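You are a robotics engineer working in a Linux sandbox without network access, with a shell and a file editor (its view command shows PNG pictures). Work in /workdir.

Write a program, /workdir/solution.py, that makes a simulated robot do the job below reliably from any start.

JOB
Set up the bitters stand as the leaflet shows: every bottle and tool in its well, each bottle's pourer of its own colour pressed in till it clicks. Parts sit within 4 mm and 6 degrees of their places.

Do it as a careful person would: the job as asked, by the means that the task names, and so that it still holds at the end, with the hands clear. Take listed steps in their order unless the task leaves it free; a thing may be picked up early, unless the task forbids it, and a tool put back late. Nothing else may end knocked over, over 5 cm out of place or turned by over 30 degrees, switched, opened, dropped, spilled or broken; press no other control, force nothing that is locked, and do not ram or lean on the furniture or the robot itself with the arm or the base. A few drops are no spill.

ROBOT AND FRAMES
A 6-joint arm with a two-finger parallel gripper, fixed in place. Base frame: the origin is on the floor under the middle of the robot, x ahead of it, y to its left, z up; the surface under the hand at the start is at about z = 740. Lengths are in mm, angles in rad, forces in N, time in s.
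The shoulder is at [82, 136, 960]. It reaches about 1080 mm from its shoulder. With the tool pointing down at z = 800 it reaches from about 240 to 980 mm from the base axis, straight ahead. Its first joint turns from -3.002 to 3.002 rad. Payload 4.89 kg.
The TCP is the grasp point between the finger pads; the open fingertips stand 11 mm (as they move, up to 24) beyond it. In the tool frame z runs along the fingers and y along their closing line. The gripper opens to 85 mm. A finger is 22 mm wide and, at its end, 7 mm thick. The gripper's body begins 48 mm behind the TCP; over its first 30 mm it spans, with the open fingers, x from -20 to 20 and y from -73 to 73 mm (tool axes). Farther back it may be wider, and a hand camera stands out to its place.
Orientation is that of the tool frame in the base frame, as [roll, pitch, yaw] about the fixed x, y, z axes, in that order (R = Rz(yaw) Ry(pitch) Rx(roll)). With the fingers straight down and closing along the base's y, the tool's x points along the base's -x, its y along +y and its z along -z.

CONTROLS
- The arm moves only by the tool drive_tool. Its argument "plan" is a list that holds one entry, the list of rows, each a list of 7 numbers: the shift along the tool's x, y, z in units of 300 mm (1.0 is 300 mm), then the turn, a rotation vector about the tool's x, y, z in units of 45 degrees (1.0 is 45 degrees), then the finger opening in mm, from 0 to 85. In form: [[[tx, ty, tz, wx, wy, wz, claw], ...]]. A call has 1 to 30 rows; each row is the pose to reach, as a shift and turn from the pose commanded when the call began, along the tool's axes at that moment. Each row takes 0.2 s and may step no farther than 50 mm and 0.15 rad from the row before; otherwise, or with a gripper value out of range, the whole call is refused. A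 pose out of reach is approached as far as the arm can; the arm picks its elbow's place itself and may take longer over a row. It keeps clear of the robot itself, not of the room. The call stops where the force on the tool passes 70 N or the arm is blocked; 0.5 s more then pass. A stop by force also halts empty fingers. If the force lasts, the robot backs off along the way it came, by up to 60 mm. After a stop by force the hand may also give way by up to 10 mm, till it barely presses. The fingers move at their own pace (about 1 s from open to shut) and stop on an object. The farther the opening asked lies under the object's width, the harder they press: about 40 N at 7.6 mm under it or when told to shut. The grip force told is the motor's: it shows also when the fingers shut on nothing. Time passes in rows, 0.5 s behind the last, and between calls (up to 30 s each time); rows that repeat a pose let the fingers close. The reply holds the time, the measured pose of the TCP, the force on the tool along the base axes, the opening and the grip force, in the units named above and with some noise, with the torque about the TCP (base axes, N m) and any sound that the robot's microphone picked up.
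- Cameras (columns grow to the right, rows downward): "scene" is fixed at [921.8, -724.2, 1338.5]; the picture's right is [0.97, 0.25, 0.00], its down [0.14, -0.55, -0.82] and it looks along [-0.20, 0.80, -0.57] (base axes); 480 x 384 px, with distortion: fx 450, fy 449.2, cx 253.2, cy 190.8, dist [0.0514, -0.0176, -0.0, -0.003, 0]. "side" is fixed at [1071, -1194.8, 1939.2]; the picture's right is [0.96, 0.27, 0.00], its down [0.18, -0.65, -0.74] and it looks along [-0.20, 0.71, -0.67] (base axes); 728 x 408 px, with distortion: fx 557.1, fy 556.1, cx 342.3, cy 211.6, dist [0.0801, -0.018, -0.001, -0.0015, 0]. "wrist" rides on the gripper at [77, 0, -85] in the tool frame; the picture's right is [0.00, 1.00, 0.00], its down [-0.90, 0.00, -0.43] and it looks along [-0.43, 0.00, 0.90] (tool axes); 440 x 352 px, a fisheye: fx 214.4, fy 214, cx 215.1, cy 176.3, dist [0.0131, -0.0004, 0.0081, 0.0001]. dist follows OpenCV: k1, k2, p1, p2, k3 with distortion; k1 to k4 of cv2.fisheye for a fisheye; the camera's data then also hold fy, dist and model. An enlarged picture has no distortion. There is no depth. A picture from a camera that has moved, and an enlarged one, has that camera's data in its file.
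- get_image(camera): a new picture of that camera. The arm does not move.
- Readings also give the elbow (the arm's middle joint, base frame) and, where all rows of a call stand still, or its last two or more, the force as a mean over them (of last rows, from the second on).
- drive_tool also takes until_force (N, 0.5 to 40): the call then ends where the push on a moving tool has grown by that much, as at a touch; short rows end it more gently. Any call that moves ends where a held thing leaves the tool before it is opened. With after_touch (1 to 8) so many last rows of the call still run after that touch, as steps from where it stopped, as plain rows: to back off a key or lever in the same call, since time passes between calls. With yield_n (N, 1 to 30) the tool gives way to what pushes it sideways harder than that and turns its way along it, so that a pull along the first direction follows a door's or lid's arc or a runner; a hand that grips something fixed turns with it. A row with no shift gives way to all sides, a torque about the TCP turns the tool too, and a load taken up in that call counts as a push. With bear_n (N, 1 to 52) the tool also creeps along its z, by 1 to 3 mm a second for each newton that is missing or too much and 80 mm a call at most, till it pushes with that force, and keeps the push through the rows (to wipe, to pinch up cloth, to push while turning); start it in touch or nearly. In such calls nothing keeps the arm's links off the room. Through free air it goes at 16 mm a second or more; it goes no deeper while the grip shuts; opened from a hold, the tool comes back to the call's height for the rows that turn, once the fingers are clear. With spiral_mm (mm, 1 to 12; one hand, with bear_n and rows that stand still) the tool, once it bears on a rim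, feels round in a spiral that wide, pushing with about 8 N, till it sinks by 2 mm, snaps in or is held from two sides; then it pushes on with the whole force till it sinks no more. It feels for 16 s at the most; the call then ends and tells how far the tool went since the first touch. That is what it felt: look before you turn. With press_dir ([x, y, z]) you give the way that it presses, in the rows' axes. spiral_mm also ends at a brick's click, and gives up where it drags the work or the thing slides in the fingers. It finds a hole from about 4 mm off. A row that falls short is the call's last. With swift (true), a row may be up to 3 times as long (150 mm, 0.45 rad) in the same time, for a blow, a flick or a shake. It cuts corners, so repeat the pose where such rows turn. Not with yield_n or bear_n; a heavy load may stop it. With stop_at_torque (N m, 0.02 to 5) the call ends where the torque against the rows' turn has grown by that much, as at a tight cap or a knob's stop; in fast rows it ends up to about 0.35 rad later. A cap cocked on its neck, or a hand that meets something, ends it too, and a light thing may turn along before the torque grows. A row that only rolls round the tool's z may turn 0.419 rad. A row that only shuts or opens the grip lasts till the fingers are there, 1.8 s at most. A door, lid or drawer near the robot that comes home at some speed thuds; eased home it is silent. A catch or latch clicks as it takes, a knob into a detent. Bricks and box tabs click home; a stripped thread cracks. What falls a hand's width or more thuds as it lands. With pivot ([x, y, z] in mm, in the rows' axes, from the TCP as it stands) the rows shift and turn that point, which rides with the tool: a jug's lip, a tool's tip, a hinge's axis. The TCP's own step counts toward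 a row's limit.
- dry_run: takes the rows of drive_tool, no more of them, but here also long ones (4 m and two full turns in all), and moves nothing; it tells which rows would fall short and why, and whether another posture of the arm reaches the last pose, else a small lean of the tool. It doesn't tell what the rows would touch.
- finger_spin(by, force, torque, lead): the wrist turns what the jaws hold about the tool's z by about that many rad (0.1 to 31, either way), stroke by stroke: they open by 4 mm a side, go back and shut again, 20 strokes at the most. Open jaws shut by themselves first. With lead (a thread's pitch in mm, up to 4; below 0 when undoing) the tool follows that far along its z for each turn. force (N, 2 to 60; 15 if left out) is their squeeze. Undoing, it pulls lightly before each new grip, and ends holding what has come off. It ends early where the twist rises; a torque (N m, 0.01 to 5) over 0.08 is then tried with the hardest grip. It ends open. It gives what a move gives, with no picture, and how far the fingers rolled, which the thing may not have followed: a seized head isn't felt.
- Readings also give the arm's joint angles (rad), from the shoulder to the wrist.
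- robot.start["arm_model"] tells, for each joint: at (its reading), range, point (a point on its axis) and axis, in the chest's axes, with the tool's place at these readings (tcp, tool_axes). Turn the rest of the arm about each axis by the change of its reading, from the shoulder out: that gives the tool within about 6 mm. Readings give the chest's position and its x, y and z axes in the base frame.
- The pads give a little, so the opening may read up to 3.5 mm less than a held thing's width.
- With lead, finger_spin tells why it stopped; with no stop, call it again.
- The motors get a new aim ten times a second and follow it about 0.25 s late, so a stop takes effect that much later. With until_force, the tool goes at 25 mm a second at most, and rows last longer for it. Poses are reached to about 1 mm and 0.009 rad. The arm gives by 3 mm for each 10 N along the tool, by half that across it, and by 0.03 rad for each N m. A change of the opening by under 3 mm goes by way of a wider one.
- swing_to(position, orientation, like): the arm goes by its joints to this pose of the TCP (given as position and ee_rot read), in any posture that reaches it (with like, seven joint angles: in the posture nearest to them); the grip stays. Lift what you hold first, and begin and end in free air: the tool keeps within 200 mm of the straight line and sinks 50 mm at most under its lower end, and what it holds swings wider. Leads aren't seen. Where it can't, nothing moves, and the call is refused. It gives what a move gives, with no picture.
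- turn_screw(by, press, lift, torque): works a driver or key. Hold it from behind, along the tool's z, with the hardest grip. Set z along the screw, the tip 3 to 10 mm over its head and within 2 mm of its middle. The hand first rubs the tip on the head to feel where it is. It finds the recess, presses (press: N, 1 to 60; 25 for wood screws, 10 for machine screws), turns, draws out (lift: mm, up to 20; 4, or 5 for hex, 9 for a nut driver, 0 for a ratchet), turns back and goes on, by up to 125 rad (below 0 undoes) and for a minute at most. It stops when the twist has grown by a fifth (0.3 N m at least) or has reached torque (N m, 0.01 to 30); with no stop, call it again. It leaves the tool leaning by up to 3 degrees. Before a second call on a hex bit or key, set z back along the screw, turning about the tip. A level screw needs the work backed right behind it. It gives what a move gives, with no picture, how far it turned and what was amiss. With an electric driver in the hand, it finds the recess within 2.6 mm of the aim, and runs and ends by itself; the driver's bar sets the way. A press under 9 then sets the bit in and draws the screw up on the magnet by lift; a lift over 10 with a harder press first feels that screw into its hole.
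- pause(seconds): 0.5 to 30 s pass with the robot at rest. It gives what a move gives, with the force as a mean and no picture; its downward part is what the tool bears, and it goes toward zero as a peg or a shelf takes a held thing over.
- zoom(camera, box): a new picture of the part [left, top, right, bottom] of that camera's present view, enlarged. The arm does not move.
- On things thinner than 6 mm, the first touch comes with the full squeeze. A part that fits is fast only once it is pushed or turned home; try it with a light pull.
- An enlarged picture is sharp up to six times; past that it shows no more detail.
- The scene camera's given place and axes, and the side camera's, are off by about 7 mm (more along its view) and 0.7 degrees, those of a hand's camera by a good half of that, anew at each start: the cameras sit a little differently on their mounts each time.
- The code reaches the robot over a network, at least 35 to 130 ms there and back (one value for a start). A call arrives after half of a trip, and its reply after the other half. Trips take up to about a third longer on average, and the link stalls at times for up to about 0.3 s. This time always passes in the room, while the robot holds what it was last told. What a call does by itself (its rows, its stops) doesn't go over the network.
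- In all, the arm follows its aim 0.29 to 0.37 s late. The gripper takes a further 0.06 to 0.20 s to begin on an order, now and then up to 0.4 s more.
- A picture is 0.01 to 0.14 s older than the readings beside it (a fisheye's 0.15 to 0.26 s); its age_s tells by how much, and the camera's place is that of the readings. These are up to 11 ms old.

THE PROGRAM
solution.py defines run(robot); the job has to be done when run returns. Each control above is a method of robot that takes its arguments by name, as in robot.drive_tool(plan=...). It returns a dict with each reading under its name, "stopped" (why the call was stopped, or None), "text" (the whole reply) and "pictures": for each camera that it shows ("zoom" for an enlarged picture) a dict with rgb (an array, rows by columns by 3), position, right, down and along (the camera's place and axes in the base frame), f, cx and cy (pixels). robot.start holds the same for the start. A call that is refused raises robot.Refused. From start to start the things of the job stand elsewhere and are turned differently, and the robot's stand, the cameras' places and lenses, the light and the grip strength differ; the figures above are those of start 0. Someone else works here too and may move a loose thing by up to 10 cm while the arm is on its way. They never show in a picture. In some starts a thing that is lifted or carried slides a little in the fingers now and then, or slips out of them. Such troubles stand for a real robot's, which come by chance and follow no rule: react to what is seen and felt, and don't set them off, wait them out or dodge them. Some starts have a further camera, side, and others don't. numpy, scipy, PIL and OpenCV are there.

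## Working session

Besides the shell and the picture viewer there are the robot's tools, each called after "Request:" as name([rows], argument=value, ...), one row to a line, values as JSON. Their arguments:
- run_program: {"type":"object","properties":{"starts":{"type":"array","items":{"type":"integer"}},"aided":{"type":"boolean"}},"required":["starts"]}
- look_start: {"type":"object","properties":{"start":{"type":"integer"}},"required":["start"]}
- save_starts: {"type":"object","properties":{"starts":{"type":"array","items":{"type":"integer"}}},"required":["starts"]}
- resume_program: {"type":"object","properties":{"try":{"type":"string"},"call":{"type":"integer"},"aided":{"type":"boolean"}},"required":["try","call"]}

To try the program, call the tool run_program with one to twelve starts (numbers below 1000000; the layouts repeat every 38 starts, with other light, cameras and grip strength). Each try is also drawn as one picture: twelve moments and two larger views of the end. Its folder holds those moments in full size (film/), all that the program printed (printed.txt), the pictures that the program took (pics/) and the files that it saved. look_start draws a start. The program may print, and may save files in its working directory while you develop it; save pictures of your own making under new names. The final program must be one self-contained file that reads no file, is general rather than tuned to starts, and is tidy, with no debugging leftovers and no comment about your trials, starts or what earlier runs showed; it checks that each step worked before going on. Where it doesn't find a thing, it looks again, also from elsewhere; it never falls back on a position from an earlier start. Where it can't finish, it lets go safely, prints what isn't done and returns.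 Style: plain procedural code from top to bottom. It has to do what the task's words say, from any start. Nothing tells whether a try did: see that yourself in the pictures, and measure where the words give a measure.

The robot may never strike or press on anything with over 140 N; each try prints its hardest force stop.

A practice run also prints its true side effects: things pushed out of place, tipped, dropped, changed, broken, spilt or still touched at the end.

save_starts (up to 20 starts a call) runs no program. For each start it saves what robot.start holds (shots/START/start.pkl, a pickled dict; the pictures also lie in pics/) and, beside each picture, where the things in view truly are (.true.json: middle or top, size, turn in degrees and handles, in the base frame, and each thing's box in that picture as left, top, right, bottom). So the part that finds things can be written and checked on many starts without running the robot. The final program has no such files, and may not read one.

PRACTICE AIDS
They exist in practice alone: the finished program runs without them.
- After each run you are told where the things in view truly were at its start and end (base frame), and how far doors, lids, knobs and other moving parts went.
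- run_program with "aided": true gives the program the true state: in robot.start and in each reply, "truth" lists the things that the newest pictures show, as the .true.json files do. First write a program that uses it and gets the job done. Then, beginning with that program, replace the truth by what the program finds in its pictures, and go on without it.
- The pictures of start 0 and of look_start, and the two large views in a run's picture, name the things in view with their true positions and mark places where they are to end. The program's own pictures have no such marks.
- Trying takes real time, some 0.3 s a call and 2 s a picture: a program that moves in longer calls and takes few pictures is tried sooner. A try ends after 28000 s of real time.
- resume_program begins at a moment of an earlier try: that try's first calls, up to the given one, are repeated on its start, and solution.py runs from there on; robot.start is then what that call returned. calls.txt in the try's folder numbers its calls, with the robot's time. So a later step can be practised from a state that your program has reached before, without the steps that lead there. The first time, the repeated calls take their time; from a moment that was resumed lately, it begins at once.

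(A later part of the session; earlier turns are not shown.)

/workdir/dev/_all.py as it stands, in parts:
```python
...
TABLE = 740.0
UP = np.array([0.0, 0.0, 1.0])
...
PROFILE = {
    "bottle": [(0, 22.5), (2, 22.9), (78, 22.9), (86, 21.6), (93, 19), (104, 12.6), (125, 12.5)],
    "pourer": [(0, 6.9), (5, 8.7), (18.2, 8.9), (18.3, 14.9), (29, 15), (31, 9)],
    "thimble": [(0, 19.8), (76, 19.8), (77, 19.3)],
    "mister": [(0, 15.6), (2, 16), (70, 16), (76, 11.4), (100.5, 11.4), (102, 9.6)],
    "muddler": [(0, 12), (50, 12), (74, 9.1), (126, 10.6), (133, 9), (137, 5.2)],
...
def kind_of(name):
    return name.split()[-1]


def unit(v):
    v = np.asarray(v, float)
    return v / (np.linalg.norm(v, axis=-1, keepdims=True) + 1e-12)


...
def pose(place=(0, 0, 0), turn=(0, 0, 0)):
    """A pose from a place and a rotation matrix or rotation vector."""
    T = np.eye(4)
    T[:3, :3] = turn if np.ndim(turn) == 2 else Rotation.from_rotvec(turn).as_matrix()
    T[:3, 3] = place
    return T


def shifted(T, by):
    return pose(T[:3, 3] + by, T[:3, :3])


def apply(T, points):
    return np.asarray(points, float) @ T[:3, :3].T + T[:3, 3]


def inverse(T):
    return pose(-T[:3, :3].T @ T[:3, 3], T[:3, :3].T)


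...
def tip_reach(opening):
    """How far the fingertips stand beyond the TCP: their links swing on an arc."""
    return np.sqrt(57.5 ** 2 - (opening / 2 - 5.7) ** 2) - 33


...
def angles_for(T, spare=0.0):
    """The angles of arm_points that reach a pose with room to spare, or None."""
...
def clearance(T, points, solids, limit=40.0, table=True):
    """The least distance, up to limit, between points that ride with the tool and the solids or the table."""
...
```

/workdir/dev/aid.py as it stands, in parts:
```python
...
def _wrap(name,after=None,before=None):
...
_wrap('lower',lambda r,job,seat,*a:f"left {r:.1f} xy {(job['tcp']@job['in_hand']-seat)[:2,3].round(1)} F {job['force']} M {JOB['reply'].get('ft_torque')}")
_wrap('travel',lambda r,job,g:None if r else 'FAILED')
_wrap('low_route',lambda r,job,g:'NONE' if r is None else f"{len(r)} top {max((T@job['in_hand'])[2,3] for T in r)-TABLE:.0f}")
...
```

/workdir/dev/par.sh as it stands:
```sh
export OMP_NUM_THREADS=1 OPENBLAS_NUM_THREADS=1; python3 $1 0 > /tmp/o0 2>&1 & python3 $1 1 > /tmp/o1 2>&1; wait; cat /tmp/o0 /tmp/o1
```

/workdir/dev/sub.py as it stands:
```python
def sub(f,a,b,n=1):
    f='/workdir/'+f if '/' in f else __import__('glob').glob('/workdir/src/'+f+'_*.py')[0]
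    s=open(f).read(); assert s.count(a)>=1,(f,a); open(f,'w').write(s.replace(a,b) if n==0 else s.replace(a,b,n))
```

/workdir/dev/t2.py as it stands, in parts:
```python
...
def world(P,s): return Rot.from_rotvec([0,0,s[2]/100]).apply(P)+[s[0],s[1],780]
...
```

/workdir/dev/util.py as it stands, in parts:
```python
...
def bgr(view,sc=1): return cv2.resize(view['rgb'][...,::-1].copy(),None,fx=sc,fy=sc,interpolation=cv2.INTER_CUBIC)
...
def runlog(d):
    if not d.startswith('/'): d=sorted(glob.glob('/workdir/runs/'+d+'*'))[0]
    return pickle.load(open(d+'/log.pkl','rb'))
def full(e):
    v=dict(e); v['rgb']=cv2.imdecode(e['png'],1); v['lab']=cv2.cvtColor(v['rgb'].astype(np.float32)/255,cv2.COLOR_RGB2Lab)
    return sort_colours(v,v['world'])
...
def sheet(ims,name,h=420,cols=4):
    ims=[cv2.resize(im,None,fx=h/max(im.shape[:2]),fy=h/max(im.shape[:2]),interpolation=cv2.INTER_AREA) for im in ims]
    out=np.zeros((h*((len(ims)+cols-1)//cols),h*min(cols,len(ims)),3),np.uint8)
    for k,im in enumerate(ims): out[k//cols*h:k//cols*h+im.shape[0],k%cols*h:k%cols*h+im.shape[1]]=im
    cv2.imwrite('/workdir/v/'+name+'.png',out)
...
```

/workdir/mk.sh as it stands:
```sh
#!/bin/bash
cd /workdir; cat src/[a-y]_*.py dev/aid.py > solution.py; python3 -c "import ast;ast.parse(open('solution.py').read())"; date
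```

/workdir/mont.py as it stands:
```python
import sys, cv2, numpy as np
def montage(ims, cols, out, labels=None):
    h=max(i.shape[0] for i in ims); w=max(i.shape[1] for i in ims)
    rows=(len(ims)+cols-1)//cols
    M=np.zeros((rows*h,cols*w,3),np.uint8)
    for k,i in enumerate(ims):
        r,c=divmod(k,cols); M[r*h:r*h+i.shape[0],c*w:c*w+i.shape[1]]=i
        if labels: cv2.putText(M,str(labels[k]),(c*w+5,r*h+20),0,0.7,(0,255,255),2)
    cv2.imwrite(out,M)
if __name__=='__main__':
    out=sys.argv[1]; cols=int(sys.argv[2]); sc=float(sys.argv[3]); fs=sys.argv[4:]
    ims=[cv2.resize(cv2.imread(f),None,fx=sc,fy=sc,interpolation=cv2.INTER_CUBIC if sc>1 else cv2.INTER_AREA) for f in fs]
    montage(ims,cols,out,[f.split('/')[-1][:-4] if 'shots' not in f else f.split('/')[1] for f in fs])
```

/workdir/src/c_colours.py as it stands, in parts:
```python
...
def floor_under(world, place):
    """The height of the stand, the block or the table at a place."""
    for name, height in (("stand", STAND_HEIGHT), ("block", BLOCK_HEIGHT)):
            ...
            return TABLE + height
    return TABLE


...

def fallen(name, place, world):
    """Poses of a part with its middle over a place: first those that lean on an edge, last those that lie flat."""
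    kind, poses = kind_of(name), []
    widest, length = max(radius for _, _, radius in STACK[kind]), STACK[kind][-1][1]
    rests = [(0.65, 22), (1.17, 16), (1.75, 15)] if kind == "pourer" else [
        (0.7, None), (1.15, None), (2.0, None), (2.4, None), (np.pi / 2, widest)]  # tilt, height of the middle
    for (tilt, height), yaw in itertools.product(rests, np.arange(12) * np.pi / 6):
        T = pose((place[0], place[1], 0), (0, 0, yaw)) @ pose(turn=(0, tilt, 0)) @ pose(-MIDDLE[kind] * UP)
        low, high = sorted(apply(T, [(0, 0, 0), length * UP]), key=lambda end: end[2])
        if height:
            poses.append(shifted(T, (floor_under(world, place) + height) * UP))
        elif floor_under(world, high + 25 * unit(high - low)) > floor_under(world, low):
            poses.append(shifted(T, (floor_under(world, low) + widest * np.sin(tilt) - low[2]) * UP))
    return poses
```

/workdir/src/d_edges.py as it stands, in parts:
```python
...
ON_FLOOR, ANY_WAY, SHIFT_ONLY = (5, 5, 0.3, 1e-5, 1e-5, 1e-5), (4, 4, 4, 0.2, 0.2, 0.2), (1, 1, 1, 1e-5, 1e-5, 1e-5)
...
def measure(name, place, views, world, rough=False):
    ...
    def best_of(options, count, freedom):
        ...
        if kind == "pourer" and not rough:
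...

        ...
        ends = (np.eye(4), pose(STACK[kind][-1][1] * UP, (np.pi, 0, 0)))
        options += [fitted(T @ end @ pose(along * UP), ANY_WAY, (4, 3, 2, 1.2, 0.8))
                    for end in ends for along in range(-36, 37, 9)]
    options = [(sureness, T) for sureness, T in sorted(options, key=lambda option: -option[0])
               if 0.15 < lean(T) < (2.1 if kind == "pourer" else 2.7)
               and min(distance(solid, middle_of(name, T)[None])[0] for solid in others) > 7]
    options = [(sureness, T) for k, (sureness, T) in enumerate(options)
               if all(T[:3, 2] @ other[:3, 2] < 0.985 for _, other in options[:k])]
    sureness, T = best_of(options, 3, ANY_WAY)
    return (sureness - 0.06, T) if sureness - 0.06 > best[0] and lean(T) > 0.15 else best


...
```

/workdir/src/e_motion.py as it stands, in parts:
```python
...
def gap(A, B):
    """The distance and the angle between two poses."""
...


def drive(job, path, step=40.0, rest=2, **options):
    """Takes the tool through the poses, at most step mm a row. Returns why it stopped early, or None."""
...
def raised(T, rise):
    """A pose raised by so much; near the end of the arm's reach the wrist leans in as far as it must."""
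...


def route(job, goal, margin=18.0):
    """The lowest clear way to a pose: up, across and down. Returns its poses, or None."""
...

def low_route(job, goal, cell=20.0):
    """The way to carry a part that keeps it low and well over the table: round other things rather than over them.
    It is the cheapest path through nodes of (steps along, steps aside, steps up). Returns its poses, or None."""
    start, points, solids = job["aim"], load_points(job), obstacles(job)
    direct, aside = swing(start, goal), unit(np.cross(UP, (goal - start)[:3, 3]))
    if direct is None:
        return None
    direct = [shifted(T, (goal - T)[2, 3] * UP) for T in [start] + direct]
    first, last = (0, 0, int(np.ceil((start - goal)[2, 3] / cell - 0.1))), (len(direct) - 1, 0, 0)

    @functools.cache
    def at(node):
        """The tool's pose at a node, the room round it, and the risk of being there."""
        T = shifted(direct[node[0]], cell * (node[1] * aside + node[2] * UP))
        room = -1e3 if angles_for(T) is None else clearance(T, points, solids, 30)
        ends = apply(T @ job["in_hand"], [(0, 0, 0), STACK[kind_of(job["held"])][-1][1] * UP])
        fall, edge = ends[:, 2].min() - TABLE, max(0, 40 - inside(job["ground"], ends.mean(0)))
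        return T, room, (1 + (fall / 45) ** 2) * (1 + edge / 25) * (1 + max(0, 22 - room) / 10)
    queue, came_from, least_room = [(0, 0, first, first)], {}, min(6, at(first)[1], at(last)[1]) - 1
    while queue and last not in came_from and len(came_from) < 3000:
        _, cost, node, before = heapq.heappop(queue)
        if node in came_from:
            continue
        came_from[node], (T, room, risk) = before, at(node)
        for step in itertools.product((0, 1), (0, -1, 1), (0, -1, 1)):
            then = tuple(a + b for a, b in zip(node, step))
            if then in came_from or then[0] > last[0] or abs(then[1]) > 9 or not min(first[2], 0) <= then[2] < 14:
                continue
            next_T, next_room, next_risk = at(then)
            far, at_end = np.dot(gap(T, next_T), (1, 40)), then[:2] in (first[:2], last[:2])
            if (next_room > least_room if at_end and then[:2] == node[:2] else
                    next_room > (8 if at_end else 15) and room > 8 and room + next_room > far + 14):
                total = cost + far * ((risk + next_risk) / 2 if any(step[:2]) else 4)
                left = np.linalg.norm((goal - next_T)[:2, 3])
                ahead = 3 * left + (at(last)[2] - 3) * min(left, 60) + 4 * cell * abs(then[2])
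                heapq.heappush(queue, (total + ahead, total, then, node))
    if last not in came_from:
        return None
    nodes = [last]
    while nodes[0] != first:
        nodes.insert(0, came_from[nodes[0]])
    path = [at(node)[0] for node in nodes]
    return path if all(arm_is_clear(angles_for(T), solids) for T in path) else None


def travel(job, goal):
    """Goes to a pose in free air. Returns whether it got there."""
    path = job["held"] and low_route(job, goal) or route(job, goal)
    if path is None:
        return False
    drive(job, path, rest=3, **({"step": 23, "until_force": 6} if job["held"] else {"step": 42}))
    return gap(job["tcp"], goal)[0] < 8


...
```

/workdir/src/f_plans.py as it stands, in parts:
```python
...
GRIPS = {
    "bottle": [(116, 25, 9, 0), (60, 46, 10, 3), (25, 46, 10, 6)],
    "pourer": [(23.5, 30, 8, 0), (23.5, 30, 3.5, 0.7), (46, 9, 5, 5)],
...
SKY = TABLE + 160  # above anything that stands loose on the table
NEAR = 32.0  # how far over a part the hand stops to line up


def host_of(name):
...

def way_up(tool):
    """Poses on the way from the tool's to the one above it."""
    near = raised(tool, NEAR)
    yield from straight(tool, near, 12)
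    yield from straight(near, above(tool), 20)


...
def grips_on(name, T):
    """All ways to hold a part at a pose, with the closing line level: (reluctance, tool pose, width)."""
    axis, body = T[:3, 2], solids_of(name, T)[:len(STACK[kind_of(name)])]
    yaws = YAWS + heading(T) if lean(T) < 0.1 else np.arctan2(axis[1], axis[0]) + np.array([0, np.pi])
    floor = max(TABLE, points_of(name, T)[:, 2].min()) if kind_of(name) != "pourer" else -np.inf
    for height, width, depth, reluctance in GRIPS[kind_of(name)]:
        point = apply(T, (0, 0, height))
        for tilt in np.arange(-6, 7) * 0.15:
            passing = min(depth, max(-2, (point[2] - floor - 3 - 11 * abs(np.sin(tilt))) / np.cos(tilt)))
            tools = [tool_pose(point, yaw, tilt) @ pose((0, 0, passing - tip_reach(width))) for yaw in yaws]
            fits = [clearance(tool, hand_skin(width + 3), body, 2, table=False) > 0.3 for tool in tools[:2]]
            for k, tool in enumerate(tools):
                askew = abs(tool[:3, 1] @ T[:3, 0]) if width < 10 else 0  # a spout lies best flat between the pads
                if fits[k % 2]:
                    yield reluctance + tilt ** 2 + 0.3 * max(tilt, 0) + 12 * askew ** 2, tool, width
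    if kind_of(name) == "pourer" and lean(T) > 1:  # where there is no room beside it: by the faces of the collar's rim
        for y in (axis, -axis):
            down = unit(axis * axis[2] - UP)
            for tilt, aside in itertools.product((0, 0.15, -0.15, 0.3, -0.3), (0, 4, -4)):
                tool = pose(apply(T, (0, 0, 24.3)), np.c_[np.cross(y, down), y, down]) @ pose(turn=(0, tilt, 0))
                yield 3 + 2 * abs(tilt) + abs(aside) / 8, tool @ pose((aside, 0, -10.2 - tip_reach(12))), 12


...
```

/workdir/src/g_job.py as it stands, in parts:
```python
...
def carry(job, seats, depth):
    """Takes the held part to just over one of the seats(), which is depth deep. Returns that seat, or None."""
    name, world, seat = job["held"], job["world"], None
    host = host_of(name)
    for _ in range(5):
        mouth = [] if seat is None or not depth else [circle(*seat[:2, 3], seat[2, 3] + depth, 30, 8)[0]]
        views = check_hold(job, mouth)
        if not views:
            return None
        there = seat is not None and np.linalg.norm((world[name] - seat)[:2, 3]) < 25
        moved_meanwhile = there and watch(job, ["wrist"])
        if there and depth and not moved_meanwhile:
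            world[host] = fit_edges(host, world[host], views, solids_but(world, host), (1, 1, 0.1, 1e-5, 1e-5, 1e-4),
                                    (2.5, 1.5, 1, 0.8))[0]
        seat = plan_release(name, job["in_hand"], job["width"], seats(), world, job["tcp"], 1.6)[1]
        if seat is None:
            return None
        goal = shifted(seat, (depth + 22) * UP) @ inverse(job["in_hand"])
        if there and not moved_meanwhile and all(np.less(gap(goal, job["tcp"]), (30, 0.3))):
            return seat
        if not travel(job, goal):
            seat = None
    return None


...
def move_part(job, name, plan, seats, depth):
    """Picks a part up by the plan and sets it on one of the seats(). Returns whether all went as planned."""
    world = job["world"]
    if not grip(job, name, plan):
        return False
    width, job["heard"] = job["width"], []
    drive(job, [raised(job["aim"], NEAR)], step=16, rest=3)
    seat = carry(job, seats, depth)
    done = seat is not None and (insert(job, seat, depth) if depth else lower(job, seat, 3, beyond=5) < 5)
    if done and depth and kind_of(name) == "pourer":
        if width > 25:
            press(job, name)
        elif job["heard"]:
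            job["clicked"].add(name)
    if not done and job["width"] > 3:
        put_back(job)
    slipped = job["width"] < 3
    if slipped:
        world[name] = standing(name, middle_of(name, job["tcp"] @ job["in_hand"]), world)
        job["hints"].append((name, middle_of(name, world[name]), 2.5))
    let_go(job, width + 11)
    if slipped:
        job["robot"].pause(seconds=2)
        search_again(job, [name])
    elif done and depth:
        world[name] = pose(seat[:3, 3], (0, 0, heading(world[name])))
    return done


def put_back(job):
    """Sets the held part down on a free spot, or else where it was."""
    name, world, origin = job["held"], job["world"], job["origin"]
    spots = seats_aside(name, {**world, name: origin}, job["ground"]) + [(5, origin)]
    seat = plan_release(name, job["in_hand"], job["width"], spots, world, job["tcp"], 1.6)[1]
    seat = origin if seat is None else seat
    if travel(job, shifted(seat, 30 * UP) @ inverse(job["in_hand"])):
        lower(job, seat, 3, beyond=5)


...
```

```bash
cd /workdir/dev; sed -n 60,100p util.py; cat > t29.py <<'E'
from util import *
L=runlog('017_start1144')
ims=[bgr(full(e)) for e in L if 215<=e['call']<=238]
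print([(e['call'],e['camera'],e['truth']['blue pourer']['centre'],e['truth']['blue pourer']['yaw'],e['truth']['blue pourer']['tilt']) for e in L if 215<=e['call']<=238])
sheet(ims,'a',330,4)
E
python3 t29.py
```

```text
COL={'orange':(0,120,255),'green':(0,170,0),'purple':(200,0,160),'blue':(255,80,0),'thimble':(60,90,180),'mister':(0,200,220),'muddler':(20,50,100),'stand':(90,150,200),'block':(150,150,150),'leaflet':(0,0,0)}
def topview(W,c,span=130,px=450,extra=()):
    im=np.full((px,px,3),255,np.uint8); R=inverse(pose(c,W['stand'][:3,:3])); k=px/2/span
    def poly(s,col):
        p=apply(R,skin(s,5)); cv2.polylines(im,[cv2.convexHull((np.c_[p[:,0],-p[:,1]]*k+px/2).astype(np.int32))],True,col,1)
    for n,T in W.items():
        for s in solids_of(n,T): poly(s,COL[n.split()[0]])
    for s in extra: poly(s,(0,0,255))
    b=apply(R,(0,0,740)); b=unit(b[:2]*[1,-1]); cv2.arrowedLine(im,(40,40),tuple((40+35*b).astype(int)),(0,0,0),2)
    return im
def runlog(d):
    if not d.startswith('/'): d=sorted(glob.glob('/workdir/runs/'+d+'*'))[0]
    return pickle.load(open(d+'/log.pkl','rb'))
def full(e):
    v=dict(e); v['rgb']=cv2.imdecode(e['png'],1); v['lab']=cv2.cvtColor(v['rgb'].astype(np.float32)/255,cv2.COLOR_RGB2Lab)
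    return sort_colours(v,v['world'])
def at(L,*calls): return [full(e) for e in L if e['call'] in calls]
def sheet(ims,name,h=420,cols=4):
    ims=[cv2.resize(im,None,fx=h/max(im.shape[:2]),fy=h/max(im.shape[:2]),interpolation=cv2.INTER_AREA) for im in ims]
    out=np.zeros((h*((len(ims)+cols-1)//cols),h*min(cols,len(ims)),3),np.uint8)
    for k,im in enumerate(ims): out[k//cols*h:k//cols*h+im.shape[0],k%cols*h:k%cols*h+im.shape[1]]=im
    cv2.imwrite('/workdir/v/'+name+'.png',out)
import re
def cases(pat,kinds=('measure','fit_held'),only=None):
    for d in sorted(glob.glob('/workdir/runs/'+pat)):
        L=runlog(d); by={e['call']:e for e in L}; hist={}
        greys={c:np.median([table_grey(full(e),e['world']) for e in [e for e in L if e['camera']==c and e['call']>19 and 'model' in e][:4]],0) for c in ('wrist',)}
        for l in open(d+'/trace.txt'):
            m=re.match(r'\[(\d+) .*?\] (measure|fit_held) (\d)v ([\d.]+) ([a-z ]+?) \[',l)
            if not m: continue
            c,k,nv,q,n=int(m[1]),m[2],int(m[3]),float(m[4]),m[5]
            if c not in by or by[c]['camera']!='wrist' or 'model' in by[c]: continue
            if k=='measure': hist.setdefault(n,[]).append(c); cs=hist[n][-nv:]
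            else: cs=[c]
            if k not in kinds or (only and only not in n): continue
            for x in cs: by[x].setdefault('usual grey',greys['wrist'])
            yield dict(tag=f"{d.split('start')[1]}:{c}",kind=k,name=n,views=[full(by[x]) for x in cs],world=by[c]['world'],truth=by[c]['truth'][n],old=q,pinch=by[c]['pinch'],tcp=by[c]['tcp'])
def judge(n,T,t):
    e=apply(T,(0,0,t['size'][2]/2))-t['centre']; ye=np.degrees(wrap(heading(T)-np.radians(t['yaw']))) if 'pourer' in n else 0
    return e,np.degrees(lean(T))-t['tilt'],ye
def first_survey(d):
[(216, 'wrist', [788.0, -217.0, 755.0], -41.0, 90), (217, 'scene', [788.0, -217.0, 755.0], -41.0, 90), (218, 'wrist', [788.0, -217.0, 755.0], -41.0, 90), (222, 'wrist', [788.0, -217.0, 755.0], -41.0, 90), (223, 'wrist', [788.0, -217.0, 755.0], -41.0, 90), (226, 'wrist', [788.0, -217.0, 755.0], -41.0, 90), (227, 'wrist', [788.0, -217.0, 755.0], -41.0, 90), (236, 'wrist', [723.0, -287.0, 759.0], 135.0, 72), (237, 'scene', [723.0, -287.0, 759.0], 135.0, 72)]
```

View /workdir/v/a.png

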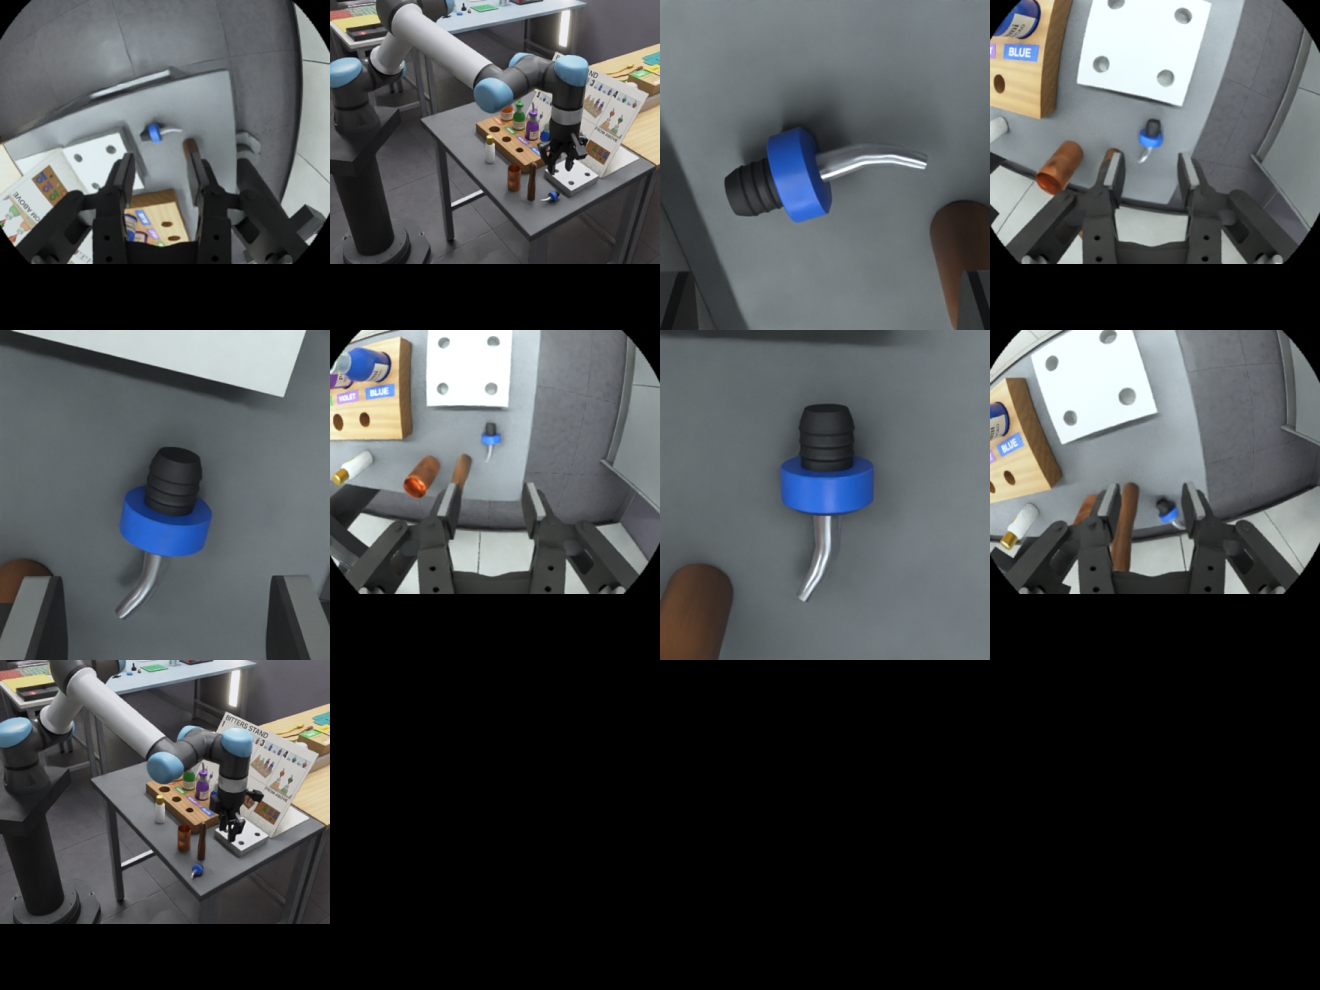

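```bash
cd /workdir; cat > solution.py <<'E'
import numpy as np
def run(robot):
    def show(tag):
        r=robot.get_image(camera="wrist"); robot.get_image(camera="scene")
        print(tag,r["position"],r["gripper_width"],r["force"],[(t["centre"],t["yaw"],t["tilt"]) for t in r["truth"] if t["name"]=="blue pourer"])
    print(robot.start["text"][:600])
    show("down")
    r=robot.drive_tool(plan=[[[0,0,0,0,0,0,0]]*6]); print(r["text"][:600])
    show("shut")
E
```

```text
(no output)
```

Request:
resume_program(try="017_start1144", call=231, aided=true)

```text
start 1144: the program crashed; ended at 582 s after 2 calls; force stops 0; side effects: none; picture: runs/018_start1144/film.png
truly, at the start (base frame, mm): bitters stand middle [643.0, 57.0, 760.0], turned -45.0 degrees; small orange bottle middle [666.0, 329.0, 802.0], turned 11.0 degrees; small green bottle middle [432.0, 54.0, 802.0], turned -28.0 degrees; small purple bottle middle [503.0, -8.0, 802.0], turned 57.0 degrees; small blue bottle middle [389.0, 220.0, 802.0], turned -19.0 degrees; thimble measure middle [671.0, -175.0, 778.0], turned -29.0 degrees; citrus mister middle [570.0, -59.0, 791.0], turned -150.0 degrees; wooden muddler middle [730.0, -213.0, 808.0], turned 133.0 degrees; orange pourer middle [799.0, -248.0, 773.0], turned 73.0 degrees; green pourer middle [917.0, -162.0, 773.0], turned 121.0 degrees; purple pourer middle [742.0, -303.0, 773.0], turned -78.0 degrees; blue pourer middle [788.0, -217.0, 755.0], turned -41.0 degrees
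truly, at the end (base frame, mm): bitters stand middle [643.0, 57.0, 760.0], turned -45.0 degrees; small orange bottle middle [587.0, 165.0, 810.0], turned 12.0 degrees; small green bottle middle [642.0, 112.0, 810.0], turned -13.0 degrees; small purple bottle middle [698.0, 57.0, 810.0], turned 72.0 degrees; small blue bottle middle [753.0, 2.0, 810.0], turned -48.0 degrees; thimble measure middle [671.0, -175.0, 778.0], turned -29.0 degrees; citrus mister middle [570.0, -59.0, 791.0], turned -150.0 degrees; wooden muddler middle [730.0, -213.0, 808.0], turned 133.0 degrees; orange pourer middle [587.0, 166.0, 890.0], turned -46.0 degrees; green pourer middle [642.0, 112.0, 889.0], turned -44.0 degrees; purple pourer middle [698.0, 57.0, 889.0], turned -46.0 degrees; blue pourer middle [788.0, -217.0, 755.0], turned -41.0 degrees; pourer block middle [846.0, -102.0, 753.0], turned -44.0 degrees; bitters leaflet middle [860.0, 132.0, 873.0], turned -45.0 degrees
t: 581.5
position: [795.8, -206.4, 766.0]
ee_rot: [-3.138, 0.0, 0.855]
force: [0.5, -0.5, 0.9]
mean force: [-0.44, -0.09, -0.28]
ft_torque: [-0.02, 0.02, 0.01]
gripper_width: 47.9
finger_force: 0.0
joint angles: [-0.45, 0.885, 0.0, 1.283, 2.164, 1.569, 1.836]
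elbow: [359.8, -135.4, 1230.1]
joints allow a turn about the tool's z of: [1.222, -4.887]
chest position: [0.1, -0.2, 960.0]
chest axes: [[1.0, 0.0, 0.0], [0.0, 1.0, 0.0], [0.0, 0.0, 1.0]]
Traceback (most recent call last):
  File "solution.py", line 7, in run
    show("down")
    ~~~~^^^^^^^^
  File "solution.py", line 5, in show
    print(tag,r["position"],r["gripper_width"],r["force"],[(t["centre"],t["yaw"],t["tilt"]) for t in r["truth"] if t["name"]=="blue pourer"])
              ~^^^^^^^^^^^^
KeyError: 'position'
```

```bash
cd /workdir; cat > solution.py <<'E'
import numpy as np
def run(robot):
    def show(tag):
        r=robot.get_image(camera="wrist")
        print(tag,[(t["centre"],t["yaw"],t["tilt"]) for t in r["truth"] if t["name"]=="blue pourer"])
    def go(z,claw,n):
        r=robot.drive_tool(plan=[[[0,0,z/300,0,0,0,claw]]*n]); print(r["position"],r["gripper_width"],r["force"],r["stopped"])
    go(-5.5,48,3)
    show("down")
    go(0,0,8)
    show("shut")
    go(0,48,8)
    show("open")
E
```

```text
(no output)
```

Request:
resume_program(try="017_start1144", call=231, aided=true)

```text
start 1144: the program ran to its end; ended at 589 s after 6 calls; force stops 0; side effects: none; picture: runs/019_start1144/film.png
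truly, at the start (base frame, mm): bitters stand middle [643.0, 57.0, 760.0], turned -45.0 degrees; small orange bottle middle [666.0, 329.0, 802.0], turned 11.0 degrees; small green bottle middle [432.0, 54.0, 802.0], turned -28.0 degrees; small purple bottle middle [503.0, -8.0, 802.0], turned 57.0 degrees; small blue bottle middle [389.0, 220.0, 802.0], turned -19.0 degrees; thimble measure middle [671.0, -175.0, 778.0], turned -29.0 degrees; citrus mister middle [570.0, -59.0, 791.0], turned -150.0 degrees; wooden muddler middle [730.0, -213.0, 808.0], turned 133.0 degrees; orange pourer middle [799.0, -248.0, 773.0], turned 73.0 degrees; green pourer middle [917.0, -162.0, 773.0], turned 121.0 degrees; purple pourer middle [742.0, -303.0, 773.0], turned -78.0 degrees; blue pourer middle [788.0, -217.0, 755.0], turned -41.0 degrees
truly, at the end (base frame, mm): bitters stand middle [643.0, 57.0, 760.0], turned -45.0 degrees; small orange bottle middle [587.0, 165.0, 810.0], turned 12.0 degrees; small purple bottle middle [698.0, 57.0, 810.0], turned 72.0 degrees; small blue bottle middle [753.0, 2.0, 810.0], turned -48.0 degrees; thimble measure middle [671.0, -175.0, 778.0], turned -29.0 degrees; citrus mister middle [570.0, -59.0, 791.0], turned -150.0 degrees; wooden muddler middle [730.0, -213.0, 808.0], turned 133.0 degrees; orange pourer middle [587.0, 166.0, 890.0], turned -46.0 degrees; blue pourer middle [788.0, -216.0, 755.0], turned -41.0 degrees; pourer block middle [846.0, -102.0, 753.0], turned -44.0 degrees; bitters leaflet middle [860.0, 132.0, 873.0], turned -45.0 degrees
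[796.1, -207.2, 770.6] 47.9 [0.1, -0.7, 0.3] None
down [([788.0, -217.0, 755.0], -41.0, 90)]
[796.1, -207.4, 770.6] 29.2 [0.1, 0.2, -0.6] None
shut [([788.0, -216.0, 755.0], -41.0, 90)]
[796.1, -207.4, 770.6] 48.0 [1.0, 0.8, 0.2] None
open [([788.0, -216.0, 755.0], -41.0, 90)]
```

```bash
cd /workdir; ./mk.sh; grep -H -e "grip False" -e "search_again > {" runs/01[3467]*/trace.txt | sed 's/runs.//; s/.trace.txt//' | cut -c1-130 | grep -v "start122\|start1024\|start985" | head -40; cd dev; cat > t30.py <<'E'
from util import *
for d in sorted(glob.glob('/workdir/runs/01[3467]*')):
    try: L=runlog(d)
    except Exception: continue
    last={}; held=set()
    for e in L:
        if e['held']: held.add(e['held'])
        for n,t in e['truth'].items():
            if n in last and n not in held and np.linalg.norm(np.subtract(t['centre'],last[n][1]['centre']))>6:
                o=last[n][1]; print(d[-13:],n,last[n][0],e['call'],o['centre'],np.subtract(t['centre'],o['centre']),o['yaw'],t['yaw'],o['tilt'],t['tilt'])
            last[n]=(e['call'],t)
E
python3 t30.py
```

```text
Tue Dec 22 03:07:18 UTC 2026
013_start10:[256 455s r853] search_again > {'thimble'}
013_start2:[147 292s r603] search_again > {'purple pourer'}
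013_start37:[318 618s r1077] grip False w57.6 tcp err [ -1.1   0.1 106.4]
013_start37:[322 622s r1089] search_again > {'thimble'}
013_start4:[101 239s r510] search_again > {'orange pourer'}
016_start1067:[105 219s r481] search_again > {'green pourer'}
016_start829:[191 371s r779] search_again > {'orange pourer'}
016_start829:[416 834s r1522] grip False w58.1 tcp err [ -1.   -0.4 105.7]
016_start829:[420 838s r1535] search_again > {'thimble'}
016_start868:[305 652s r1246] search_again > {'muddler'}
016_start946:[104 220s r480] search_again > {'purple bottle'}
016_start946:[388 848s r1536] search_again > {'mister'}
017_start1144:[234 590s r1308] grip False w47.9 tcp err [  0.8   0.9 151.2]
017_start1144:[237 594s r1324] search_again > {'blue pourer'}
017_start1185:[256 692s r1435] grip False w29.8 tcp err [ -0.1  -1.3 131.4]
017_start1185:[276 760s r1555] grip False w30.0 tcp err [ -0.6  -0.  132.5]
017_start1185:[361 1005s r1954] grip False w30.0 tcp err [  0.1  -0.8 131.8]
017_start1185:[381 1067s r2047] grip False w29.9 tcp err [ -0.5  -0.2 139.2]
s/013_start10 thimble 243 252 [700.0, -182.0, 778.0] [ 27. -52.   0.] 136.0 137.0 0 0
s/013_start37 thimble 310 321 [732.0, -223.0, 778.0] [-50.  61.   0.] 19.0 20.0 0 0
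016_start1024 blue bottle 110 126 [496.0, 266.0, 802.0] [  4. -51.   0.] 131.0 134.0 0 0
016_start1024 mister 335 356 [699.0, 96.0, 791.0] [-181.   62.    0.] -114.0 -128.0 0 0
016_start1026 green bottle 53 68 [545.0, 211.0, 802.0] [ 43. -49.   0.] -42.0 -43.0 0 0
016_start1026 muddler 387 402 [847.0, -242.0, 808.0] [19. 18.  0.] 142.0 131.0 0 0
016_start1067 purple bottle 69 84 [554.0, -137.0, 802.0] [ 18. -52. -39.] 7.0 -45.0 0 90
016_start1067 thimble 405 419 [604.0, -225.0, 778.0] [ 7. 85.  0.] 68.0 79.0 0 0
/016_start829 purple bottle 84 98 [445.0, 139.0, 802.0] [ 176. -148.   40.] 9.0 -3.0 0 0
/016_start829 muddler 328 342 [671.0, -290.0, 808.0] [-12.  71.   0.] 169.0 174.0 0 0
/016_start829 thimble 408 419 [597.0, -167.0, 778.0] [ 29. -62.   0.] 64.0 65.0 0 0
/016_start868 purple bottle 66 80 [331.0, 64.0, 802.0] [209. -74.  40.] 95.0 93.0 0 0
/016_start868 blue pourer 211 225 [807.0, -241.0, 773.0] [ 11. 148.   6.] 76.0 -112.0 0 100
/016_start907 blue bottle 97 112 [654.0, 427.0, 802.0] [-11. -33.   0.] 115.0 117.0 0 0
/016_start907 orange pourer 152 169 [666.0, -48.0, 773.0] [ 19.  42. -14.] 104.0 137.0 0 67
/016_start946 purple bottle 72 87 [486.0, 284.0, 802.0] [ 121. -261.   40.] -96.0 -118.0 0 0
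/016_start946 purple pourer 227 241 [909.0, -165.0, 773.0] [-185.   85.   -1.] -40.0 -63.0 0 32
/016_start985 orange bottle 24 38 [483.0, 157.0, 802.0] [ 43. -32.   0.] -152.0 -147.0 0 0
/016_start985 green pourer 163 178 [829.0, -260.0, 773.0] [-133.  225.   40.] -29.0 -33.0 0 0
017_start1144 blue pourer 227 236 [788.0, -217.0, 755.0] [-65. -70.   4.] -41.0 135.0 90 72
```

```bash
cd /workdir/dev; rm -rf src_017; cp -r ../src src_017; python3 - <<'E'
from sub import sub
# rest fallen parts on the floor
sub('c','''def fallen(name, place, world):''','''def depth_in_floor(name, T, world):
    """How far a part's lowest point lies under the top of the stand, the block or the table there."""
    down = unit(T[:3, 2] * T[2, 2] - UP)
    rims = [apply(T, height * UP) + radius * down for height, radius in PROFILE[kind_of(name)]]
    lowest = min(rims, key=lambda point: point[2])
    return floor_under(world, lowest) - lowest[2]


def fallen(name, place, world):''')
sub('d','''    sureness, T = best_of(options, 3, ANY_WAY)
''','''    sureness, T = best_of(options, 3, ANY_WAY)
    depth, sight = depth_in_floor(name, T, world), np.mean([unit(view["pose"] - T)[:3, 3] for view in views], 0)
''')
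sub('d','''    depth, sight = depth_in_floor(name, T, world), np.mean([unit(view["pose"] - T)[:3, 3] for view in views], 0)
''','''    depth, sight = depth_in_floor(name, T, world), sum(unit((view["pose"] - T)[:3, 3]) for view in views)
    if abs(depth) < 5:  # its distance shows least well, and it must rest on something
        T = shifted(T, depth * sight / sight[2])
''')
sub('f','pose((aside, 0, -10.2 - tip_reach(12)))','pose((aside, 0, -8.8 - tip_reach(12)))')
sub('f','"bottle": [(116, 25, 9, 0),','"bottle": [(116, 25, 10.5, 0),')
sub('f','''NEAR = 32.0  # how far over a part the hand stops to line up
''','''NEAR = 32.0  # how far over a part the hand stops to line up
LOW = 12.0  # how far over the table a part is carried where the way is free
''')
# low route
sub('e','def low_route(job, goal, cell=20.0):','def low_route(job, goal, cell=20.0, level=25.0):')
sub('e','int(np.ceil((start - goal)[2, 3] / cell - 0.1))','int(np.ceil((start - goal)[2, 3] / level - 0.16))')
sub('e','''        T = shifted(direct[node[0]], cell * (node[1] * aside + node[2] * UP))
        room = -1e3 if angles_for(T) is None else clearance(T, points, solids, 30)
''','''        T = shifted(direct[node[0]], cell * node[1] * aside + level * node[2] * UP)
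        room = -1e3 if angles_for(T) is None else min(clearance(T, points, solids, 30, table=False),
                                                      2.5 * (apply(T, points)[:, 2].min() - TABLE))
''')
sub('e','not min(first[2], 0) <= then[2] < 14','not min(first[2], 0) <= then[2] < 12')
sub('e','+ 4 * cell * abs(then[2])','+ 4 * level * abs(then[2])')
sub('e','''def travel(job, goal):
    """Goes to a pose in free air. Returns whether it got there."""
    path = job["held"] and low_route(job, goal) or route(job, goal)
    if path is None:
        return False
''','''def travel(job, goal, halt=False):
    """Goes to a pose in free air; with halt only as far as its way runs level. Returns whether it got there."""
    path = job["held"] and low_route(job, goal) or route(job, goal)
    if path is None:
        return False
    level = list(itertools.takewhile(lambda T: T[2, 3] < path[0][2, 3] + 5, path))
    if halt and gap(level[0], level[-1])[0] > 45:
        path = level
''')
sub('g','''    for _ in range(5):
        mouth =''','''    for _ in range(7):
        mouth =''')
sub('g','''        if not travel(job, goal):
            seat = None
''','''        if not travel(job, goal, halt=True):  # the hold is checked once more before the part is raised
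            seat = None
''')
sub('g','''    drive(job, [raised(job["aim"], NEAR)], step=16, rest=3)
''','''    drive(job, [raised(job["aim"], LOW + max(0, depth_in_floor(name, world[name], world)))], step=10, rest=3)
''')
sub('g','shifted(seat, 30 * UP) @ inverse(job["in_hand"])','shifted(seat, LOW * UP) @ inverse(job["in_hand"])')
sub('g','goal = shifted(seat, (depth + 22) * UP)','goal = shifted(seat, (depth + 22 if depth else LOW) * UP)')
sub('dev/aid.py',"_wrap('travel',lambda r,job,g:None if r else 'FAILED')","_wrap('travel',lambda r,job,g:None if r else 'short' if job['held'] else 'FAILED')")
E
cat t22.py
```

```text
from util import *
import _all,os
rows=[]
for d in sorted(glob.glob('/workdir/runs/01[34]_*'))[int(sys.argv[1])::4]:
    L=runlog(d); W=dict([e for e in L if len(e['world'])>=13][0]['world']); s=int(d.split('start')[1])
    job={'world':W}; g=[T[:3,3] for n,T in W.items() if n!='leaflet']+list(apply(W['stand'],grid((-155,155),(-80,80),0))); job['ground']=ConvexHull(np.array(g)[:,:2]).equations
    near=tool_pose((600,0,1000),np.pi); o=[]; ims=[]
    for n in ORDER:
        if n in W:
            seats=seats_for(n,W); p=plan_move(n,seats,W,near)
            if p:
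                c,tool,w,op=p; ih=inverse(tool)@W[n]; _,seat=plan_release(n,ih,w,seats,W,tool)
                depth=PLUG if 'pourer' in n else 32
                lift=raised(tool,NEAR)
                job.update(aim=lift,tcp=lift,held=n,in_hand=ih,width=w)
                t1=time.time(); path=low_route(job,shifted(seat,(depth+22)*UP)@inverse(ih)); t1=time.time()-t1
                if path is None: o.append(f'{n}:NONE')
                else:
                    P=np.array([(x@ih)[:3,3] for x in [lift]+path]); far=np.linalg.norm(np.diff(P[:,:2],axis=0),axis=1); z=(P[1:,2]+P[:-1,2])/2-TABLE
                    im=topview(W,W['stand'][:3,3],400,400); R=inverse(W['stand']); q=apply(R,P)
                    for x,y,zz in q: cv2.circle(im,(int(200+x/2),int(200-y/2)),2,(0,int(max(0,255-zz*1.7)),int(min(255,zz*1.7))),-1)
                    ims.append(im); sheet(ims,f'low{s}',400,4)
                    dense=[x for a,b in zip(path,path[1:]) for x in straight(a,b,4)]; pts,sol=load_points(job),obstacles(job)
                    least=min(clearance(x,pts,sol) for x in dense)
                    o.append(f'{n[:2]}{n.split()[-1][0]} {P[:,2].max()-TABLE:.0f}/{far.sum():.0f}/c{least:.0f}'); rows.append((kind_of(n),P[:,2].max()-TABLE,far.sum(),far[z>100].sum(),t1))
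                near=tool
        W[n]=seat_of(n,W)
    print(s,*o,flush=True)
for k in ('bottle','pourer','muddler','mister','thimble'):
    r=np.array([x[1:] for x in rows if x[0]==k]); print(k,len(r),'mean top',r[:,0].mean().round(),'share>100',(r[:,0]>100).mean().round(2),'len',r[:,1].mean().round(),'high len',r[:,2].mean().round(),'t',r[:,3].mean().round(1),r[:,3].max().round(1))
```

```bash
cd /workdir/dev; python3 - <<'E'
from sub import sub
sub('f','''def way_up(tool):''','''def lift_for(name, T, world):
    """The shift that takes a part from where it rests to just clear of the table, the block or the stand."""
    return LOW + max(0, depth_in_floor(name, T, world))


def way_up(tool):''')
sub('f','"""The shift that takes a part from where it rests to just clear of the table, the block or the stand."""','"""How far a part must rise from where it rests to be just clear of the table, the block or the stand."""')
sub('g','LOW + max(0, depth_in_floor(name, world[name], world)))]','lift_for(name, world[name], world))]')
sub('g','shifted(seat, LOW * UP) @ inverse(job["in_hand"])','shifted(seat, lift_for(name, seat, world) * UP) @ inverse(job["in_hand"])')
sub('dev/t22.py','lift=raised(tool,NEAR)','lift=raised(tool,lift_for(n,W[n],W))')
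sub('dev/t22.py','far[z>100].sum()','far[z>20].sum()')
sub('dev/t22.py','clearance(x,pts,sol)','clearance(x,pts,sol,table=False)')
E
bash par.sh t22.py
```

```text
0 orb 62/188/c17 grb 62/280/c18 pub 62/248/c22 blb 62/553/c21 orp 155/403/c21 grp 155/412/c20 pup 155/251/c10 blp 155/340/c20 mum 62/261/c15 mim 62/437/c17 tht 62/367/c18
23 orb 62/114/c21 grb 62/191/c21 pub 62/330/c20 blb 62/403/c20 orp 155/651/c18 pup 155/300/c17 blp 155/208/c21 mum 62/153/c22 mim 62/221/c22 tht 62/493/c19
122 orb 62/195/c22 grb 62/298/c22 pub 87/361/c15 blb 62/408/c20 orp 155/342/c20 grp 155/315/c18 pup 155/323/c22 blp 155/260/c20 mum 62/283/c22 mim 62/397/c18 tht 62/357/c16
281 orb 62/224/c21 grb 62/298/c20 pub 62/198/c22 blb 62/511/c19 orp 155/423/c17 grp 155/486/c20 pup 155/526/c18 blp 155/224/c15 mum 62/165/c22 mim 62/477/c16 tht 62/545/c21
399 orb 62/234/c22 grb 62/250/c20 pub 62/239/c22 blb 62/503/c20 orp 155/431/c19 grp 155/534/c17 pup 155/340/c20 blp 155/246/c20 mum 62/318/c21 mim 62/403/c20 tht 62/271/c18
bottle 20 mean top 63.0 share>100 0.0 len 301.0 high len 279.0 t 1.0 2.3
pourer 19 mean top 155.0 share>100 1.0 len 369.0 high len 369.0 t 4.4 7.1
muddler 5 mean top 62.0 share>100 0.0 len 236.0 high len 236.0 t 0.7 1.2
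mister 5 mean top 62.0 share>100 0.0 len 387.0 high len 339.0 t 1.4 2.1
thimble 5 mean top 62.0 share>100 0.0 len 407.0 high len 403.0 t 1.1 1.4
10 orb 62/338/c17 grb 62/425/c19 pub 62/271/c22 blb 62/186/c18 orp 155/238/c19 grp 155/293/c18 pup 155/537/c20 blp 155/662/c14 mum 112/336/c17 mim 62/433/c19 tht 62/151/c11
37 orb 62/318/c22 grb 62/324/c19 pub 62/284/c20 blb 62/408/c18 orp 155/591/c19 grp 155/334/c9 pup 155/422/c21 blp 155/217/c20 mum 62/146/c22 mim 62/108/c22 tht 62/420/c19
163 orb 62/230/c16 grb 62/489/c17 pub 62/361/c20 blb 62/449/c22 orp 155/276/c16 grp 155/472/c20 pup 155/337/c20 blp 155/268/c19 mum 62/230/c21 mim 62/443/c18 tht 62/293/c20
320 orb 62/278/c21 grb 62/333/c18 pub 62/457/c19 blb 62/419/c22 orp 155/572/c20 grp 155/304/c10 pup 155/333/c16 blp 155/242/c18 mum 62/176/c22 mim 62/120/c22 tht 62/273/c21
438 orb 62/211/c22 grb 62/351/c22 pub 62/286/c17 blb 62/488/c22 orp 155/413/c19 grp 155/225/c19 pup 155/251/c16 blp 155/270/c19 mum 62/172/c22 mim 62/109/c22 tht 62/472/c17
bottle 20 mean top 62.0 share>100 0.0 len 345.0 high len 324.0 t 1.0 1.8
pourer 20 mean top 155.0 share>100 1.0 len 363.0 high len 363.0 t 4.6 11.0
muddler 5 mean top 72.0 share>100 0.2 len 212.0 high len 212.0 t 0.7 2.1
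mister 5 mean top 62.0 share>100 0.0 len 243.0 high len 186.0 t 1.2 2.9
thimble 5 mean top 62.0 share>100 0.0 len 322.0 high len 268.0 t 1.0 1.7
```

```bash
cd /workdir/dev; python3 - <<'E'
from sub import sub
sub('e','''                total = cost + far * ((risk + next_risk) / 2 if any(step[:2]) else 4)
                left = np.linalg.norm((goal - next_T)[:2, 3])
                ahead = 3 * left + (at(last)[2] - 3) * min(left, 60) + 4 * level * abs(then[2])
''','''                total = cost + (far - level * abs(step[2]) / 2) * (risk + next_risk) / 2 * any(step[:2])
                total += 2 * level * abs(step[2])
                left = np.linalg.norm((goal - next_T)[:2, 3])
                ahead = 1.8 * left + (at(last)[2] - 1.8) * min(left, 70) + 2 * level * abs(then[2])
''')
sub('dev/t22.py','far[z>20].sum()','far[z>32].sum()')
E
bash par.sh t22.py
```

```text
0 orb 62/188/c17 grb 62/280/c18 pub 62/255/c18 blb 62/570/c21 orp 155/420/c17 grp 155/412/c15 pup 155/261/c10 blp 155/339/c15 mum 62/312/c15 mim 62/422/c17 tht 62/367/c21
23 orb 62/114/c21 grb 62/191/c21 pub 62/331/c20 blb 62/486/c19 orp 155/618/c18 pup 155/256/c17 blp 155/208/c21 mum 62/203/c22 mim 62/254/c22 tht 62/476/c18
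122 orb 62/195/c19 grb 62/298/c18 pub 87/361/c15 blb 62/408/c20 orp 155/316/c18 grp 155/316/c15 pup 155/324/c18 blp 155/259/c20 mum 62/301/c18 mim 62/444/c18 tht 62/370/c19
281 orb 62/261/c17 grb 62/298/c16 pub 62/172/c22 blb 62/497/c21 orp 155/452/c17 grp 155/478/c19 pup 155/509/c18 blp 155/224/c15 mum 62/165/c19 mim 62/492/c17 tht 62/530/c20
399 orb 62/267/c15 grb 62/250/c17 pub 62/222/c21 blb 62/476/c19 orp 155/464/c16 grp 155/460/c15 pup 155/353/c18 blp 155/230/c16 mum 62/318/c21 mim 62/428/c20 tht 62/288/c18
bottle 20 mean top 63.0 share>100 0.0 len 306.0 high len 209.0 t 1.4 3.8
pourer 19 mean top 155.0 share>100 1.0 len 363.0 high len 266.0 t 4.4 8.5
muddler 5 mean top 62.0 share>100 0.0 len 260.0 high len 93.0 t 0.7 1.4
mister 5 mean top 62.0 share>100 0.0 len 408.0 high len 134.0 t 1.6 2.4
thimble 5 mean top 62.0 share>100 0.0 len 406.0 high len 100.0 t 0.9 2.0
Traceback (most recent call last):
  File "/workdir/dev/t22.py", line 1, in <module>
    from util import *
  File "/workdir/dev/util.py", line 9, in <module>
    np.set_printoptions(precision=2,suppress=True,linewidth=200)
    ^^
NameError: name 'np' is not defined
```

```bash
cd /workdir/dev; sed -i 's/(0,int(max(0,255-zz\*1.7)),int(min(255,zz\*1.7)))/(0,200,0) if zz<20 else (255,100,0) if zz<45 else (0,0,255)/' t22.py; python3 t22.py 0 >/dev/null; cp ../v/low122.png ../v/a.png
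```

```text
(no output)
```

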